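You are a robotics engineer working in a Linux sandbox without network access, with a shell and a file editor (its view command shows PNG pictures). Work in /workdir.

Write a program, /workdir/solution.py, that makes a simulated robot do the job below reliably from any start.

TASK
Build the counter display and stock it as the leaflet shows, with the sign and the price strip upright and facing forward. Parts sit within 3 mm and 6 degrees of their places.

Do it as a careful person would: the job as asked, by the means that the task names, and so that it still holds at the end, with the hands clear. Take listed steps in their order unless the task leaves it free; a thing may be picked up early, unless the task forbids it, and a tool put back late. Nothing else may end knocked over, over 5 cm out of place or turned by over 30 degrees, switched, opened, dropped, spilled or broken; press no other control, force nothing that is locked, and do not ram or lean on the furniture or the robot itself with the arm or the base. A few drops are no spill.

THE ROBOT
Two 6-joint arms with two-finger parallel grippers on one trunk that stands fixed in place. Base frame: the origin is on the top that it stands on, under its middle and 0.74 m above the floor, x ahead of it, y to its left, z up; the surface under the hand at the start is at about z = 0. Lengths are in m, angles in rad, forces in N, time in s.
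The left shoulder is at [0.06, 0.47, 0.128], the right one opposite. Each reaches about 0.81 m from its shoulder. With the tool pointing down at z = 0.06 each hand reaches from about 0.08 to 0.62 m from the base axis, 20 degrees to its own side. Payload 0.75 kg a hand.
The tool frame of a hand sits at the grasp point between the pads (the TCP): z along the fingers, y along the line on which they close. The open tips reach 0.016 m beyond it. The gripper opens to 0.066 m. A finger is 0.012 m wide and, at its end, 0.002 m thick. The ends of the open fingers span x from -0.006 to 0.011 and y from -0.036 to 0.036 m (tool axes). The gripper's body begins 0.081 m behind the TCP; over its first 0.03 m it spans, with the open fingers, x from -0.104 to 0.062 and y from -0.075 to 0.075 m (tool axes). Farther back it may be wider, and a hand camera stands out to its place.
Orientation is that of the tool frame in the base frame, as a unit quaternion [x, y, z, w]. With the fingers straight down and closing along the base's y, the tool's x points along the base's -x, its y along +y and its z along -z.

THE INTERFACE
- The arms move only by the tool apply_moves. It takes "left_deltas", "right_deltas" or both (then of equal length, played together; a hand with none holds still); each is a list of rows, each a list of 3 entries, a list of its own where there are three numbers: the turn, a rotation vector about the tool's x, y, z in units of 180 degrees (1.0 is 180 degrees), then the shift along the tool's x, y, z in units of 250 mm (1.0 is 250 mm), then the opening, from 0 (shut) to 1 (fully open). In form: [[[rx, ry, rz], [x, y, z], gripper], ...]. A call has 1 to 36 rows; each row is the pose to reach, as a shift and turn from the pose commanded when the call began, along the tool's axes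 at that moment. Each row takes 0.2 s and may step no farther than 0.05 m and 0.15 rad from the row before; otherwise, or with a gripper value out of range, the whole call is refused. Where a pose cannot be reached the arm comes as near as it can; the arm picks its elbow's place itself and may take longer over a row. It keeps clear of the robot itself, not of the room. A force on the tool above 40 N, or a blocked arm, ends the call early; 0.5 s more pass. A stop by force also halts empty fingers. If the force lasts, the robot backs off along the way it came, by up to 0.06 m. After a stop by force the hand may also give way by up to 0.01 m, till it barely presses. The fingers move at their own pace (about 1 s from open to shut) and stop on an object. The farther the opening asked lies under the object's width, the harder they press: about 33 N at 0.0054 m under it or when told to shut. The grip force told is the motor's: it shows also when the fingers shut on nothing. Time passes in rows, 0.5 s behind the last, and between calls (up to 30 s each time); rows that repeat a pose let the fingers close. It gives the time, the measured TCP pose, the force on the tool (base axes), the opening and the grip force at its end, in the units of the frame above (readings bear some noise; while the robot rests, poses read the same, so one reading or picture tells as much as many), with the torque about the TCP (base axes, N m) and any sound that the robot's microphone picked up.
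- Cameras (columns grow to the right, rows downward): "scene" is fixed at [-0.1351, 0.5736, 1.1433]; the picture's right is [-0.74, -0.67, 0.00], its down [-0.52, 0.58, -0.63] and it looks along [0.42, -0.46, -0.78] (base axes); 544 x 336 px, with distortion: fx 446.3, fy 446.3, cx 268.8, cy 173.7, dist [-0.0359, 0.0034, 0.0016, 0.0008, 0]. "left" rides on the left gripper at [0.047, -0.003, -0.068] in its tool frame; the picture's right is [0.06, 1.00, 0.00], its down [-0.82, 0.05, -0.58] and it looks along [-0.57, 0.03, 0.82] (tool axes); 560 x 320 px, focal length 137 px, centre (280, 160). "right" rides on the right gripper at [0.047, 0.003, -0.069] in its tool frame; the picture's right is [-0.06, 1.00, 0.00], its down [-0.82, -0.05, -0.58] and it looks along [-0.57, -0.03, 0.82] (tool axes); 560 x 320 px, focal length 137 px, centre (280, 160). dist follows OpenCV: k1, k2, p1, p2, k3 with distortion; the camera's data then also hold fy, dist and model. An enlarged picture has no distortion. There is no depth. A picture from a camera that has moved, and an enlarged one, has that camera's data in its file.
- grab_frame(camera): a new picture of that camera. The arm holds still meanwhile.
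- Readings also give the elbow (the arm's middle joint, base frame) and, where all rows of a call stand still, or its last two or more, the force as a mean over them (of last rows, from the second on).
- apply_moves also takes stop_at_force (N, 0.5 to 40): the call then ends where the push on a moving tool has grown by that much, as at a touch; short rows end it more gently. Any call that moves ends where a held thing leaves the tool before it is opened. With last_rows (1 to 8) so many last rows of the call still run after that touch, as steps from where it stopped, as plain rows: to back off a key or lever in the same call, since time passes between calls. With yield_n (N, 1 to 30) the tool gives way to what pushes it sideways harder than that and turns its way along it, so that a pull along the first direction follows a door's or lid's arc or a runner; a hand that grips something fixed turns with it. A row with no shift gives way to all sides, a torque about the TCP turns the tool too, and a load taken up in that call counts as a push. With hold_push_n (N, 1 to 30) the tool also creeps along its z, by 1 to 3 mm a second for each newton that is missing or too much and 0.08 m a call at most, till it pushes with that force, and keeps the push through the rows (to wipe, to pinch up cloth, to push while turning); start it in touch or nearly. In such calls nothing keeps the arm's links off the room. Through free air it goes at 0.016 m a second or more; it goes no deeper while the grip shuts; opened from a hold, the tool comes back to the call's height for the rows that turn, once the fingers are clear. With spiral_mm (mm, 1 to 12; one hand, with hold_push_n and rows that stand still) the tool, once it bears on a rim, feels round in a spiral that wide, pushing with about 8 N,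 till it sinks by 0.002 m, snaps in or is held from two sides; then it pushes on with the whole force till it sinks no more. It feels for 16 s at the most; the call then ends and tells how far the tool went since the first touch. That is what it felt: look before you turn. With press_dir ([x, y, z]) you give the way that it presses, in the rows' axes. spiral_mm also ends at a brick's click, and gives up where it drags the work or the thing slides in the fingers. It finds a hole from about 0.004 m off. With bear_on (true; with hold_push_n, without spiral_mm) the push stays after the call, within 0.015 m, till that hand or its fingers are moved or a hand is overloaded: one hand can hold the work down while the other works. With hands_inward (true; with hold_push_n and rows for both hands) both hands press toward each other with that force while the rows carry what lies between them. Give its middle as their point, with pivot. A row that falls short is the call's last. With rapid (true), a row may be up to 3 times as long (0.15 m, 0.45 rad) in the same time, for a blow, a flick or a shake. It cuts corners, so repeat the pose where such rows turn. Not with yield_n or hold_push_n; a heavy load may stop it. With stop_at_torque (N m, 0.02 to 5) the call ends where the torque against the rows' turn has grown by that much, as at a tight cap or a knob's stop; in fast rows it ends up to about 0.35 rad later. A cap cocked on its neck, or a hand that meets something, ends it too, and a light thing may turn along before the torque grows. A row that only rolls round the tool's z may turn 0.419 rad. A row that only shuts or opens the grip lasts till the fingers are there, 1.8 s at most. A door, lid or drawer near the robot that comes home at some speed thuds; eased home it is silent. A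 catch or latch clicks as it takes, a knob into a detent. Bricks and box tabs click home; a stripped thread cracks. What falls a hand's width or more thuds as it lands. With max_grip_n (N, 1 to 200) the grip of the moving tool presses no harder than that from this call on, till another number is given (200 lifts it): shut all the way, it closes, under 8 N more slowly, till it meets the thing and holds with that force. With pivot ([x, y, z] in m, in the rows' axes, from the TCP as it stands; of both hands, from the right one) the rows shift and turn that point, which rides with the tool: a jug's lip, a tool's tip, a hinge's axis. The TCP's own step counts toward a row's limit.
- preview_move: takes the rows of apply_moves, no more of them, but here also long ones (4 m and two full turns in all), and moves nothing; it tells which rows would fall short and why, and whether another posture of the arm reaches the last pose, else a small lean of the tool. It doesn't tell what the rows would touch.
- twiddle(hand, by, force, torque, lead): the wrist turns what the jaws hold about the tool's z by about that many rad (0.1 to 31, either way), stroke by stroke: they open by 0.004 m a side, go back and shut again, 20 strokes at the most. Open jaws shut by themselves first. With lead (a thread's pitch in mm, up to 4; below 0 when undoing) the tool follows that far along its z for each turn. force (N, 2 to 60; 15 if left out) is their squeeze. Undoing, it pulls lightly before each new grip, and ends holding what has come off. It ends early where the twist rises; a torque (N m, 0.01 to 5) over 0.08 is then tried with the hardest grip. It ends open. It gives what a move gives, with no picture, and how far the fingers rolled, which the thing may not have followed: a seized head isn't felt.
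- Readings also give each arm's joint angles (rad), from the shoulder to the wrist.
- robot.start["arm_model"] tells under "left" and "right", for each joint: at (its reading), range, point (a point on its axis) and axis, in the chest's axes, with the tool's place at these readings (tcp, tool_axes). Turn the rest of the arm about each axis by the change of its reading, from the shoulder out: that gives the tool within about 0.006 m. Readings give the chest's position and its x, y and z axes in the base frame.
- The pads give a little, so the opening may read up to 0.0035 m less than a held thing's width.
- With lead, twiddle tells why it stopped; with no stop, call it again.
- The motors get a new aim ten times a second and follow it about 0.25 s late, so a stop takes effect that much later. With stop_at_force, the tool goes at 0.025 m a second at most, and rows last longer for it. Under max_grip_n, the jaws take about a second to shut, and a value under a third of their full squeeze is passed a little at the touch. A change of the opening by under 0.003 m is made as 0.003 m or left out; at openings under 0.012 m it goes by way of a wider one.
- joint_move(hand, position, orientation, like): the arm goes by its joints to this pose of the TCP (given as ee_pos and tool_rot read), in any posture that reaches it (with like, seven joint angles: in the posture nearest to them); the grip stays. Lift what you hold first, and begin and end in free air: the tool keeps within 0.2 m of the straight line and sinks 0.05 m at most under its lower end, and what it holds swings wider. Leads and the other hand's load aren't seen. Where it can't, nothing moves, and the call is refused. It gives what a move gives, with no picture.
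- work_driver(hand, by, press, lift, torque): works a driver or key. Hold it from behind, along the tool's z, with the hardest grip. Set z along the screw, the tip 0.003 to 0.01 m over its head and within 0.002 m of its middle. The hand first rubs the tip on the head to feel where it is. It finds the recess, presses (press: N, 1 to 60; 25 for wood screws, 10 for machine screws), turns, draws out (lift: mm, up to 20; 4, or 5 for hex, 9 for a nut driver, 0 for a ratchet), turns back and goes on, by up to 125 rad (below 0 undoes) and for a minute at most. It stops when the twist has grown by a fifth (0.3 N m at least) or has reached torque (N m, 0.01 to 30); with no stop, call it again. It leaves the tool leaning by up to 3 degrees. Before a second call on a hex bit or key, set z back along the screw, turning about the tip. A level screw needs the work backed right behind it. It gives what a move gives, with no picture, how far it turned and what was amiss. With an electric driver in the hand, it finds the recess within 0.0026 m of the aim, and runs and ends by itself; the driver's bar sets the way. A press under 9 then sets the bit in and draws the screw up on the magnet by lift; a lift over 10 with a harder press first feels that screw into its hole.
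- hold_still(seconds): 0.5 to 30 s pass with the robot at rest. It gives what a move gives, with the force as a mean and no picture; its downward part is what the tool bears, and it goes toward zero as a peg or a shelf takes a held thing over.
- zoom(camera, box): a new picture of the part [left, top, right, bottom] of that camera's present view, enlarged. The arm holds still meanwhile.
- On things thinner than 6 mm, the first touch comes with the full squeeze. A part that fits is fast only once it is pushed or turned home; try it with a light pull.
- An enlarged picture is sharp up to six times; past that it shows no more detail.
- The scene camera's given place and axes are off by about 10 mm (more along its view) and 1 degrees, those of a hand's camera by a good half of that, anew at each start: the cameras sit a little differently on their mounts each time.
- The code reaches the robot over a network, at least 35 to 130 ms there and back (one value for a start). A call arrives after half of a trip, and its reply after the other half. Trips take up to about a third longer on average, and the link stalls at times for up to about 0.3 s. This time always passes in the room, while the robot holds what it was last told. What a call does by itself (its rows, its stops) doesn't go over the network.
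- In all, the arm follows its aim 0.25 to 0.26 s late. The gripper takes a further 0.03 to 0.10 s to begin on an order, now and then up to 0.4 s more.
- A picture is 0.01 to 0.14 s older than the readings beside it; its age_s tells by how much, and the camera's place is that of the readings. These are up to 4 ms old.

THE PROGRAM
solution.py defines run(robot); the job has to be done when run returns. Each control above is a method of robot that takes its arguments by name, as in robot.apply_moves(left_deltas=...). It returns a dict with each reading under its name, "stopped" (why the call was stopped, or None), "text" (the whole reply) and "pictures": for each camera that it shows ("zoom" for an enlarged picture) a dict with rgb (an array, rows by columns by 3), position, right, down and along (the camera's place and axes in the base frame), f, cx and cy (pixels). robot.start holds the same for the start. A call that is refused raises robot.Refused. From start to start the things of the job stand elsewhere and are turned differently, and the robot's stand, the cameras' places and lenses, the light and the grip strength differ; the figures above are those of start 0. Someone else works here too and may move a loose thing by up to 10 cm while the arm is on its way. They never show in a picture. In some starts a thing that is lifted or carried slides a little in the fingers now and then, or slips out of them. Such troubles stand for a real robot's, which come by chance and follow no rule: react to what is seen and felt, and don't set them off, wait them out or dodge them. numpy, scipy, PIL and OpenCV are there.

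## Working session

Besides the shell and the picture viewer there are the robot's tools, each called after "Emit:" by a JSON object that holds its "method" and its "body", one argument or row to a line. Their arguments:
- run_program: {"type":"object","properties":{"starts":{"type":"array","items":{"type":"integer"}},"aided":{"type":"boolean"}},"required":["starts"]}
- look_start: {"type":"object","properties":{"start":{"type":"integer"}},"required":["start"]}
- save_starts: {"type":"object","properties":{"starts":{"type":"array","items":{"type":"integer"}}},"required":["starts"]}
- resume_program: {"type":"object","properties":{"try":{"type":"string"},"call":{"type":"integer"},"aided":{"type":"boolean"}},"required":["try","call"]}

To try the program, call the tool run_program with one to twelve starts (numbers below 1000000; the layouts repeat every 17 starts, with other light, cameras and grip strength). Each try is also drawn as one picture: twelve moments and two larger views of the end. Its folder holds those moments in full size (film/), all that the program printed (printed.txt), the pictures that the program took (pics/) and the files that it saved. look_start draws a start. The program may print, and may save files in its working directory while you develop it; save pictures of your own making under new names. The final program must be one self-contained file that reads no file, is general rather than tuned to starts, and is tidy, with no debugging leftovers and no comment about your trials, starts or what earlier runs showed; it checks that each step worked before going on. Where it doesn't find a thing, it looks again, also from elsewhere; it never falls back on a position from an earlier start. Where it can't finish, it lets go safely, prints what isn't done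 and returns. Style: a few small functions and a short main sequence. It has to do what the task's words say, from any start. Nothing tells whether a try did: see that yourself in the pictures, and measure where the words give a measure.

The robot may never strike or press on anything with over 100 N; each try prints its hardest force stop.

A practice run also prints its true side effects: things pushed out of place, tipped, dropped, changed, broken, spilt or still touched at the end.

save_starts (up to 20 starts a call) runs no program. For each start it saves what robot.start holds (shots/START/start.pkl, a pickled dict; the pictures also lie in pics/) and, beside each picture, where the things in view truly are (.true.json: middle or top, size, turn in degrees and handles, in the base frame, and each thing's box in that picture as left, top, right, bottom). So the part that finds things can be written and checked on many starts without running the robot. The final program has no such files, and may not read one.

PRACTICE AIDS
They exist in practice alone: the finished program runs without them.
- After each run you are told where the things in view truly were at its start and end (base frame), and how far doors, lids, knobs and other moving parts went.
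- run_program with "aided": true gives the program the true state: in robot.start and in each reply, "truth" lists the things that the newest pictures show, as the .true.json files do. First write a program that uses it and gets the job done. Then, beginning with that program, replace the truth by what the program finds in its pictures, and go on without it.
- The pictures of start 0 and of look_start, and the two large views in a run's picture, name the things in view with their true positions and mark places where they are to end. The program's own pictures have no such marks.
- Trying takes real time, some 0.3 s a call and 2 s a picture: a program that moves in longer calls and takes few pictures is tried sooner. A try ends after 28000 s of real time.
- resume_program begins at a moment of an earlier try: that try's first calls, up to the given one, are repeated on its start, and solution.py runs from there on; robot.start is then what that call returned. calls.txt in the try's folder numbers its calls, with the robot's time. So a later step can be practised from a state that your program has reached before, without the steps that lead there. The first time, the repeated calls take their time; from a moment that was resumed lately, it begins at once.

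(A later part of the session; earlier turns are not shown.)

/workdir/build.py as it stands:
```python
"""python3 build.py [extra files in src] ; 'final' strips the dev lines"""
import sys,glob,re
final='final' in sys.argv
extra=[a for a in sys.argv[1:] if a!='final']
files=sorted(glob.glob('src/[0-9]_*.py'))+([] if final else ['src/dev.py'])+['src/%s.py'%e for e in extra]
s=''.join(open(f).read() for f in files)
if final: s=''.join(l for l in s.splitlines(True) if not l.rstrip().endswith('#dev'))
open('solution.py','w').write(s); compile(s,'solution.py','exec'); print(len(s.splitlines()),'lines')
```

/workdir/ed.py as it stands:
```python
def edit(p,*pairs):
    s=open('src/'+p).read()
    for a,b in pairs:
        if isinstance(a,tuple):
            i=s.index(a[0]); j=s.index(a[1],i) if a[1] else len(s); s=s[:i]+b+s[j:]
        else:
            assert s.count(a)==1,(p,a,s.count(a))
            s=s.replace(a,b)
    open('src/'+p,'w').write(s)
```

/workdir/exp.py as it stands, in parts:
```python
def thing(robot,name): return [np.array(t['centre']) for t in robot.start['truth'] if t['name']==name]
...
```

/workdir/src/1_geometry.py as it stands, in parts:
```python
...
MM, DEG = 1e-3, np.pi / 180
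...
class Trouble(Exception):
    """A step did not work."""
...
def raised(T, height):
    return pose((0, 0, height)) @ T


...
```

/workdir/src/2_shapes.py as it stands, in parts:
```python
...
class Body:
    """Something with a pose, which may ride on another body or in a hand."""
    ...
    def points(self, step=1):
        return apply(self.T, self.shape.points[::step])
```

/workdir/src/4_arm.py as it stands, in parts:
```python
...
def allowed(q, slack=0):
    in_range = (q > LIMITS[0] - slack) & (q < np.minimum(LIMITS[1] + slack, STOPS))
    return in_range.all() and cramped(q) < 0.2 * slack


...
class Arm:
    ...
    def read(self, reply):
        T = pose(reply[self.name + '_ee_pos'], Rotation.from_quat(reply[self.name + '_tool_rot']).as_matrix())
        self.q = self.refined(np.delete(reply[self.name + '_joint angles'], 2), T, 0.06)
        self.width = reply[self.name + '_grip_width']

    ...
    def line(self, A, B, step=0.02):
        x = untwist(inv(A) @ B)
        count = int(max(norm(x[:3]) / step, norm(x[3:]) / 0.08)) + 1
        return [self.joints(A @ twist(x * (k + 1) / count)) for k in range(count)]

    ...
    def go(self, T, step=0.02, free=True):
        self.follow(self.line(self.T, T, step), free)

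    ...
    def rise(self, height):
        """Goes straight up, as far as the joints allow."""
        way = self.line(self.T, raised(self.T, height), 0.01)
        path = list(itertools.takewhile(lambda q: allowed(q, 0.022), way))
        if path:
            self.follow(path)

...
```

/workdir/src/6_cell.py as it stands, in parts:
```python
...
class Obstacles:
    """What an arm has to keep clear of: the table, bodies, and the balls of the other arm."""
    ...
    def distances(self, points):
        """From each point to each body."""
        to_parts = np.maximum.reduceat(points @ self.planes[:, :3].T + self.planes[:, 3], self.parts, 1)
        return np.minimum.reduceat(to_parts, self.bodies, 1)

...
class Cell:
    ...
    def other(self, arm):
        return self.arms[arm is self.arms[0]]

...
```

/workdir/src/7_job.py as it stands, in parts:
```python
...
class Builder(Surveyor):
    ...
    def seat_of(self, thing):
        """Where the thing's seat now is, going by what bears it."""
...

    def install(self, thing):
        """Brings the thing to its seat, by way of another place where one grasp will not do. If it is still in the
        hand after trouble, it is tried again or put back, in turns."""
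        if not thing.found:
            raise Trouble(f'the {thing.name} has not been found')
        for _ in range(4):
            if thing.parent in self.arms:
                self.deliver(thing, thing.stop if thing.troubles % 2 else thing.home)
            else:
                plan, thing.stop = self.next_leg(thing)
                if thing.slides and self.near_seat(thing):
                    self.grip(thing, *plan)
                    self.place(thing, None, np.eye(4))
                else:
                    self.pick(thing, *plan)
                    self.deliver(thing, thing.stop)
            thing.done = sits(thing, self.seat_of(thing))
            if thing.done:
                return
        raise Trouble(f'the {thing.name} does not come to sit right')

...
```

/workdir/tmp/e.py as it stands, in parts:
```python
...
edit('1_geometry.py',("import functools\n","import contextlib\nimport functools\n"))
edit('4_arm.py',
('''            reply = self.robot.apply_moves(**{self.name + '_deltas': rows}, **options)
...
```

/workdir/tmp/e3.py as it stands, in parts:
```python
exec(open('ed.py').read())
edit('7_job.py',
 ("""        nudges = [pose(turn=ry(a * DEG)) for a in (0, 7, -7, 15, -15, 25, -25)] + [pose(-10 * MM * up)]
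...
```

```bash
cd /workdir && python3 - <<'E'
exec(open('ed.py').read())
edit('4_arm.py',("""        \"\"\"Goes straight up, as far as the joints allow.\"\"\"
        way = self.line(self.T, raised(self.T, height), 0.01)
        path = list(itertools.takewhile(lambda q: allowed(q, 0.022), way))
""","""        \"\"\"Goes straight up, as far as the joints allow; at any rate if it has been pushed beyond that.\"\"\"
        way = self.line(self.T, raised(self.T, height), 0.01)
        path = list(itertools.takewhile(lambda q: allowed(q, 0.022) or not allowed(self.q, 0.022), way))
"""))
edit('7_job.py',("""    def install(self, thing):
""","""    def seat_taken(self, thing):
        \"\"\"Whether another loose thing lies where this one is to go.\"\"\"
        seat = Obstacles([Body(self.seat_of(thing), thing.shape)])
        loose = [other for other in self.things if other.found and not other.done and other is not thing]
        return any(seat.distances(other.points()).min() < -4 * MM for other in loose)

    def install(self, thing):
"""),("""            raise Trouble(f'the {thing.name} has not been found')
""","""            raise Trouble(f'the {thing.name} has not been found')
        if thing.parent not in self.arms and self.seat_taken(thing):
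            raise Trouble(f'something lies in the place of the {thing.name}')
"""))
E
python3 build.py; cat src/3_vision.py; cat src/dev.py
```

```text
1692 lines


# ---------------------------------------------------------------- seeing

# hue (degrees) and its spread, least and most chroma, in white-balanced log colour
COLOURS = {'brown': (-39, 11, 0.2, 0.62), 'wood': (-60, 11, 0.18, 0.75), 'blue': (133, 18, 0.3, 9),
           'yellow': (-82, 11, 0.42, 9), 'green': (-141, 9, 0.4, 9), 'lime': (-131, 8, 0.45, 9),
           'orange': (-50, 11, 0.58, 9), 'red': (-3, 15, 0.5, 9), 'teal': (177, 15, 0.35, 9),
           'purple': (62, 18, 0.35, 9), 'bottle': (-17, 18, 0.07, 0.45)}
FRAME = np.array([560, 320])


def soft(x):
    return 0.5 + 0.5 * np.tanh(x)


def log_colour(rgb):
    r, g, b = np.moveaxis(np.log(cv2.GaussianBlur(rgb.astype(np.float32), (0, 0), 0.6) + 4), -1, 0)
    return np.stack([r - g, b - g, (r + g + b) / 3], -1)


def table_colour(rgb):
    pixels = log_colour(rgb).reshape(-1, 3)
    grey = pixels[(norm(pixels[:, :2], axis=1) < 0.25) & (pixels[:, 2] > 4.3)]
    return np.median(grey[grey[:, 2] > np.percentile(grey[:, 2], 30)], 0)


def colour_map(image, colour):
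    """How much each pixel of a white-balanced log colour image looks like that colour, from 0 to 1. 'pale' is what
    is whiter than the table round it; 'light' gives the log brightness instead."""
    a, b, light = np.moveaxis(image, -1, 0)
    chroma = np.hypot(a, b)
    grey = soft((0.13 - chroma) / 0.04)
    if colour == 'light':
        return light
    if colour == 'white':
        return grey * np.clip((light + 0.9) / 0.6, 0, 1) * (0.5 + 0.5 * soft(light / 0.12))
    if colour == 'pale':
        grey *= soft((light + 0.5) / 0.1)
        around = cv2.blur(grey * light, (61, 61)) / (cv2.blur(grey, (61, 61)) + 1e-3)
        return grey * soft((light - around - 0.12) / 0.05)
    hue, width, least, most = COLOURS[colour]
    off = (np.arctan2(b, a) / DEG - hue + 180) % 360 - 180
    like = soft((chroma / least - 1) * 4) * soft((1 - chroma / most) * 8) / (1 + (off / width) ** 4)
    return like * (soft((-0.6 - light) / 0.2) if colour == 'bottle' else soft((light + 2.3) / 0.3))


def sample(image, uv):
    u, v = np.moveaxis((uv - 0.5).astype(np.float32), -1, 0)
    return cv2.remap(image, u, v, cv2.INTER_LINEAR, borderMode=cv2.BORDER_REPLICATE)


def cast(bodies, camera, rays):
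    """Where rays first meet the bodies: the depth, the colour, and whether that is a top face."""
    depth, colours, top = np.full(len(rays), np.inf), np.full(len(rays), '', object), np.zeros(len(rays), bool)
    for body in bodies:
        A = inv(body.T) @ camera
        eye, ways = A[:3, 3], rays @ A[:3, :3].T
        wide = norm(np.cross(body.shape.centre - eye, ways), axis=1) / norm(ways, axis=1)
        near = np.flatnonzero(wide < body.shape.radius)
        for planes, colour, hollow in body.shape.parts if len(near) else ():
            rate = ways[near] @ planes[:, :3].T + 1e-12
            t = -(planes[:, :3] @ eye + planes[:, 3]) / rate
            entries = np.where(rate < 0, t, 0)
            entry = entries.max(1)
            hit = (entry > 0) & (entry < np.where(rate < 0, np.inf, t).min(1)) & (entry < depth[near])
            depth[near[hit]], colours[near[hit]] = entry[hit], colour
            top[near[hit]] = (planes[entries[hit].argmax(1), 2] > 0.9) & (not hollow)
    return depth, colours, top


def hidden(eye, points, balls):
    """Which points lie behind one of the balls (x, y, z, radius)."""
    length = norm(points - eye, axis=1, keepdims=True)
    to = balls[:, :3] - eye
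    along = (points - eye) / length @ to.T
    return (((to ** 2).sum(1) - along ** 2 < (balls[:, 3] + 1.5 * MM) ** 2) & (along > 0) & (along < length)).any(1)


class View:
    """A picture, its camera (a body) and the balls that stand for the robot's parts in it."""

    def __init__(self, picture, camera, white, balls):
        self.rgb, self.camera, self.white, self.balls = picture['rgb'], camera, white, balls
        self.f, self.centre = picture['f'], np.array([picture['cx'], picture['cy']])
        self.maps = {}

    def likeness(self, colour):
        if colour not in self.maps:
            self.maps[colour] = colour_map(log_colour(self.rgb) - self.white, colour).astype(np.float32)
        return self.maps[colour]

    def clear(self):
        """For each pixel, whether the robot is out of the way."""
        pixels = np.moveaxis(np.mgrid[2:FRAME[1]:4, 2:FRAME[0]:4][::-1], 0, -1)
        ends = apply(self.camera.T, np.insert((pixels - self.centre) / self.f, 2, 1, -1))
        free = ~hidden(self.camera.T[:3, 3], ends.reshape(-1, 3), self.balls)
        return cv2.resize(free.reshape(ends.shape[:2]) * 1.0, FRAME).astype(np.float32)

    def project(self, points):
        """Pixels, depths and whether they are in the picture."""
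        seen = apply(inv(self.camera.T), points)
        uv = self.centre + self.f * seen[..., :2] / np.maximum(seen[..., 2:], 1e-3)
        return uv, seen[..., 2], (seen[..., 2] > 0.02) & (uv > 3).all(-1) & (uv < FRAME - 3).all(-1)

    def shows(self, points, bodies):
        """Which of the points neither the robot nor the bodies hide."""
        _, depth, shown = self.project(points)
        nearest = cast(bodies, self.camera.T, apply(inv(self.camera.T), points) / depth[:, None])[0]
        return shown & (nearest > depth - 3 * MM) & ~hidden(self.camera.T[:3, 3], points, self.balls)

    def outline(self, body, bodies):
        """The body's edge points that should show, with their normals and what lies to either side."""
        points = apply(body.T, body.shape.points)
        uv, depth, shown = self.project(points)
        along = self.project(points + 1e-4 * body.shape.tangents @ body.T[:3, :3].T)[0] - uv
        shown &= norm(along, axis=1) > 0.25e-4 * self.f / np.maximum(depth, 1e-3)
        index = np.flatnonzero(shown)
        index = index[~hidden(self.camera.T[:3, 3], points[index], self.balls)]
        uv, depth, along = uv[index], depth[index], along[index]
        normal = along[:, ::-1] * [-1, 1] / norm(along, axis=1, keepdims=True)
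        beside = np.vstack([uv + step * normal for step in (-0.05, 0.05, -2, 2)])
        rays = np.c_[(beside - self.centre) / self.f, np.ones(len(beside))]
        far, colour, top = (x.reshape(4, -1) for x in cast(bodies, self.camera.T, rays))
        keep = (np.abs(np.minimum(far[0], far[1]) - depth) < 0.7 * MM) & ((colour[0] != colour[1]) | (top[0] != top[1]))
        keep &= (colour[:2] == colour[2:]).all(0) & (top[:2] == top[2:]).all(0) & (colour[:2] != None).all(0)
        return index[keep], uv[keep], normal[keep], colour[:2, keep], top[0, keep]

    def edges(self, body, bodies, reach):
        """Seeks each expected edge point within reach (m): which were sought, which found, their pixels and normals."""
        index, uv, normal, colour, top = self.outline(body, bodies)
        if not len(index):
            return index, index, uv, normal
        reach = np.clip(reach * self.f / np.median(self.project(apply(body.T, body.shape.points[index]))[1]), 1.5, 60)
        steps = np.arange(-reach - 3, reach + 3.01, 0.5)
        grid = uv[:, None] + steps[:, None] * normal[:, None]
        rgb = self.rgb.astype(np.float32)
        profile = sum(sample(rgb, grid + k * normal[:, None, ::-1] * [1, -1]) for k in (-1, 0, 1)) / 3
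        slope = norm(profile[:, 3:-1] + profile[:, 4:] - profile[:, 1:-3] - profile[:, :-4], axis=-1)[:, 2:-2] / 2
        side = sample(self.likeness('light'), grid) * ((colour[0] == colour[1]) * np.where(top, 3, -3))[:, None]
        for name in set(colour.ravel()) - {''}:
            side += sample(self.likeness(name), grid) * (1.0 * (colour[0] == name) - (colour[1] == name))[:, None]
        change = np.minimum(side[:, :-10] - side[:, 10:], 1)
        before, here, after, steps = slope[:, :-2], slope[:, 1:-1], slope[:, 2:], steps[5:-5]
        score = ((here >= before) & (here > after) & (here > 4) & (change > 0.2)) * change * np.sqrt(here)
        score *= np.exp(-(steps / reach) ** 2)
        rows = np.flatnonzero(score.max(1) > 0)
        best = rows, score[rows].argmax(1)
        offset = steps[best[1]] + 0.25 * (before - after)[best] / (before - 2 * here + after)[best]
        return index, index[rows], uv[rows] + offset[:, None] * normal[rows], normal[rows]


def share_found(shape, expected, found):
    """The share of the expected edge points that was found, among those that fix the worst-fixed axis."""
    overall = (len(found) + 4) / (len(expected) + 8)
    telling = 1 - shape.tangents ** 2
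    return ((telling[found].sum(0) + 10 * overall) / (telling[expected].sum(0) + 10)).min()


def edge_misses(view, body, found, pixels, normal, free):
    """How far the body's edge points lie off the edges found for them (pixels), their depths, and how the misses
    grow as each of the free bodies moves."""
    points = apply(body.T, body.shape.points[found])
    uv, depth, _ = view.project(points)
    pull = np.c_[normal * view.f, -((uv - view.centre) * normal).sum(1)] / depth[:, None] @ view.camera.T[:3, :3].T
    J = np.zeros((len(points), 6 * len(free)))
    for owner, sign in ((view.camera, -1), (body, 1), (body.parent, 1)):
        if owner in free:
            own, first = sign * pull @ owner.T[:3, :3], 6 * list(free).index(owner)
            J[:, first:first + 6] = np.c_[own, np.cross(apply(inv(owner.T), points), own)]
    return ((uv - pixels) * normal).sum(1), depth, J


def fit(views, free, sought, bodies, reaches):
    """Moves the free bodies and cameras (each with its spread) till the edges of the sought bodies lie on those in
    the pictures, seeking them within each reach (mm) in turn. Gives the share of each sought body's edges that was
    found, and the covariance."""
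    prior = np.diag(1 / np.concatenate(list(free.values())) ** 2)
    moved = np.zeros(len(prior))
    for reach in reaches:
        matches = [(view, body, *view.edges(body, bodies, reach * MM)) for view in views for body in sought]
        for _ in range(4):
            H, g, tally = prior.copy(), prior @ moved, {body: ([], []) for body in sought}
            for view, body, expected, found, pixels, normal in matches:
                miss, depth, J = edge_misses(view, body, found, pixels, normal, free)
                scale = np.maximum(0.6, reach * MM * view.f / depth / 3)
                weight = 1 / (scale * (1 + (miss / scale) ** 2)) ** 2
                H, g = H + J.T @ (weight[:, None] * J), g + J.T @ (weight * miss)
                tally[body][0].extend(expected)
                tally[body][1].extend(found[np.abs(miss) < 1.3 * scale])
            step = -np.linalg.solve(H, g)
            moved += step
            for body, x in zip(free, step.reshape(-1, 6)):
                body.local = body.local @ twist(x)
    return {body: share_found(body.shape, *tally[body]) for body in sought}, inv(H)


CELL, BACKWARD = 4 * MM, cv2.INTER_LINEAR | cv2.WARP_INVERSE_MAP
TABLE = np.stack(np.meshgrid(np.arange(-0.06, 0.74, CELL), np.arange(-0.7, 0.62, CELL), 0, indexing='ij'), -1)[:, :, 0]


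def evidence(views, colour, height):
    """How much the views, taken together, show that colour at that height over each cell of the table."""
    total, weight = 0, 0.3
    grid = np.array([[0, CELL, TABLE[0, 0, 0]], [CELL, 0, TABLE[0, 0, 1]], [0, 0, height], [0, 0, 1]])
    rows, columns = np.ogrid[:TABLE.shape[0], :TABLE.shape[1]]
    for view in views:
        lens = np.c_[np.diag([view.f, view.f, 0])[:, :2], [*view.centre - 0.5, 1]]
        H = lens @ (inv(view.camera.T) @ grid)[:3]
        like, clear = (cv2.warpPerspective(image, H, TABLE.shape[1::-1], flags=BACKWARD)
                       for image in (view.likeness(colour.replace('white', 'pale')), view.clear))
        depth = (H[2, 0] * columns + H[2, 1] * rows + H[2, 2]).astype(np.float32)
        trust = clear * (depth > 0.02) * (0.3 / np.maximum(depth, 0.2))
        total, weight = total + trust * like, weight + trust
    return total / weight


def search(shape, rests, views):
    """Poses on the table at which the pictures show the shape's colours, the likeliest first, with their scores."""
    layer = functools.cache(lambda colour, level: evidence(views, colour, level * CELL))
    scores = np.zeros((len(rests), *TABLE.shape[:2]), np.float32)
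    for score, rest in zip(scores, rests):
        for point, colour, weight in shape.probes:
            x, y, z = np.round(apply(rest, point) / CELL).astype(int)
            score += np.float32(weight) * np.roll(layer(colour, max(z, 0)), (-x, -y), (0, 1))
    best, found = scores.max(0) * 2 / sum(abs(weight) for _, _, weight in shape.probes), []
    for _ in range(30):
        cell = np.unravel_index(best.argmax(), best.shape)
        found.append((pose(TABLE[cell]) @ rests[scores[:, cell[0], cell[1]].argmax()], best[cell]))
        best[norm(TABLE - TABLE[cell], axis=-1) < 0.018] = -1
    return found


def search_aloft(shape, starts, views):
    """Near each of the poses, the raised and pitched one at which the pictures show the shape's colours best, and
    its score."""
    def moved(x, T):
        return apply(T, shape.centre) + x[:3].T, T[:3, :3] @ Rotation.from_euler('ZX', x[3:].T).as_matrix()

    def miss(x, T):
        middle, R = moved(x, T)
        cells = (R @ (points - shape.centre).T + (middle - TABLE[0, 0])[..., None]).swapaxes(0, 1) / CELL
        return -sum(map_coordinates(volume, cells, order=1) @ (weights * (colours == colour))
                    for colour, volume in volumes.items())

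    points, colours, weights = map(np.array, zip(*shape.probes))
    volumes = {colour: np.dstack([evidence(views, colour, z * CELL) for z in range(45)]) for colour in set(colours)}
    bounds = [(-0.05, 0.05), (-0.05, 0.05), (0, 0.1), (-0.3, 0.3), (-0.65, 0.65)]
    for T in starts:
        best = differential_evolution(miss, bounds, (T,), 'rand1bin', maxiter=120, popsize=25, recombination=0.9,
                                      vectorized=True, updating='deferred', polish=False)
        yield pose(*moved(best.x, T)) @ pose(-shape.centre), -2 * best.fun / np.abs(weights).sum()


import pickle, builtins, time, traceback
np.set_printoptions(precision=3, suppress=True, linewidth=200)
DEV = dict(shots=0, t0=time.time(), log=None)
def print(*a, **k):
    if DEV['log']: builtins.print('%4d' % (time.time() - DEV['t0']), *a, **k, file=DEV['log'], flush=True)
    if not DEV['log']: builtins.print(*a, **k)
    elif str(a[0]).startswith(('Not', 'Trouble', 'CRASH')):
        DEV['said'] = DEV.get('said', 0) + 1
        if DEV['said'] <= 5: builtins.print(' '.join(map(str, a))[-160:])
        if str(a[0]) == 'CRASH' and DEV['said'] > 3: raise SystemExit
def dev_gap(A, B):
    x = untwist(inv(A) @ B)
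    return '[%.1f %.1f %.1f | %.1f %.1f %.1f]' % (*(x[:3] / MM), *(x[3:] / DEG))
def dev_draw(cell, view, sought, reach=1):
    im = cv2.resize(np.ascontiguousarray(view.rgb[..., ::-1]), None, fx=2, fy=2, interpolation=cv2.INTER_CUBIC)
    for body in sought:
        index, uv, *_ = view.outline(body, cell.bodies())
        for u in uv: cv2.circle(im, (int(2 * u[0]), int(2 * u[1])), 2, (0, 0, 255), -1)
        _, _, pixels, normal = view.edges(body, cell.bodies(), reach * MM)
        for u in pixels: cv2.circle(im, (int(2 * u[0]), int(2 * u[1])), 1, (0, 255, 0) , -1)
    return im
def dev_views(views):
    return [dict(png=cv2.imencode('.png', v.rgb)[1], f=v.f, c=v.centre, T=v.camera.T, cam=id(v.camera), white=v.white, balls=v.balls) for v in views]
def dev_show(cell, views, sought, tag='fit', **more):
    every = (cell.plinth, *cell.things)
    pickle.dump(dict(views=dev_views(views), poses=[b.T if b.local is not None else None for b in every], sought=[every.index(b) for b in sought],
                     done=[t.done for t in cell.things], fixtures={k: b.T for k, b in cell.fixtures.items()}, **more), open('%03d%s.pkl' % (DEV['shots'], tag), 'wb'))
    print('      #%03d%s' % (DEV['shots'], tag)); DEV['shots'] += 1
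def dev_survey(cell, views):
    dev_show(cell, views, [], 'survey', truth=cell.robot.start.get('truth'), base=[a.base.T for a in cell.arms], errors=[a.errors for a in cell.arms])
def dev_located(cell, views):
    for t in cell.things:
        if not t.done: print('  at', t.name, (apply(inv(cell.plinth.T) @ t.T, t.shape.centre).round(3), 'up %.2f' % t.T[2, 2]) if t.found else 'NOT FOUND')
    print('  leaflet', (inv(cell.plinth.T) @ cell.fixtures['leaflet'].T)[:2, 3].round(3))
def dev_trouble(cell):
    r = cell.robot.grab_frame(camera='scene')
    for t in r.get('truth', ()): print('   truth', t['name'], t['centre'], t['yaw'], t['tilt'], t['foot_top_z'])
def dev_truth(cell, truth):
    names = {'right side': 'stepped side', 'left side': 'stepped side', 'white board': 'white step board', 'green board': 'green step board', 'price strip': 'yellow price strip', 'sign': 'blue header sign', 'spray': 'sealed spray'}
    pool = sorted(truth, key=lambda t: t['centre'][0] if t['name'] == 'stepped side' else 0.3 * t['centre'][0] - t['centre'][1])
    P = [t for t in pool if t['name'] == 'display plinth'][0]
    W = cell.plinth.T @ inv(pose((*P['centre'][:2], 0), rz((P['yaw'] + 90) * DEG)))
    out = {}
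    for thing in cell.things:
        name = names.get(thing.name, thing.name.replace(' jar', ' balm jar'))
        t = next((t for t in pool if t['name'] == name), None)
        if t is None: continue
        pool.remove(t)
        T = pose((*t['centre'][:2], round(t['foot_top_z'][0], 3) if t['foot_top_z'][0] < 0.002 else 0.004), rz((t['yaw'] + 90) * DEG))
        if 'side' in name: T = T @ pose((0.004, 0, 0))
        out[thing] = W @ T
    return out
def dev_sign(cell):
    seen = {}
    for truth in DEV.get('truth', []):
        for t in truth:
            if t['name'] == 'stepped side': seen['RL'[int(t['centre'][1] > cell.plinth.T[1, 3])]] = t
            elif t['name'] in ('blue header sign', 'display plinth'): seen[t['name'][0]] = t
    if 'b' in seen and seen['b']['centre'][2] > 0.12:
        print('true', {k: (*t['centre'][:2], t['yaw']) for k, t in sorted(seen.items())}, 'est', dev_gap(cell.plinth.T @ cell.sign.seat, cell.sign.T))
dev_run = run
def run(robot):
    DEV['log'] = open('log.txt', 'w')
    try: dev_run(robot)
    except Exception: print('CRASH', traceback.format_exc()[-900:])
    finally: pickle.dump(DEV.get('moves'), open('dev.pkl', 'wb'))
```

```bash
cd /workdir && cp -r src old/src_11 && python3 build.py final && grep -nE "DEV|dev_|#dev|print\(|\bq0\b|\babove\b|traceback|open\(|pickle" solution.py; awk 'length>120' solution.py | wc -l; python3 -m pyflakes solution.py 2>&1 | head
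```

```text
1589 lines
1151:    """How far each point of the thing's foot is above where it belongs."""
1575:        print('Trouble:', trouble)
1589:            print(f'Not done: the {thing.name} is not in its place.')
0
python3.13: No module named pyflakes
```

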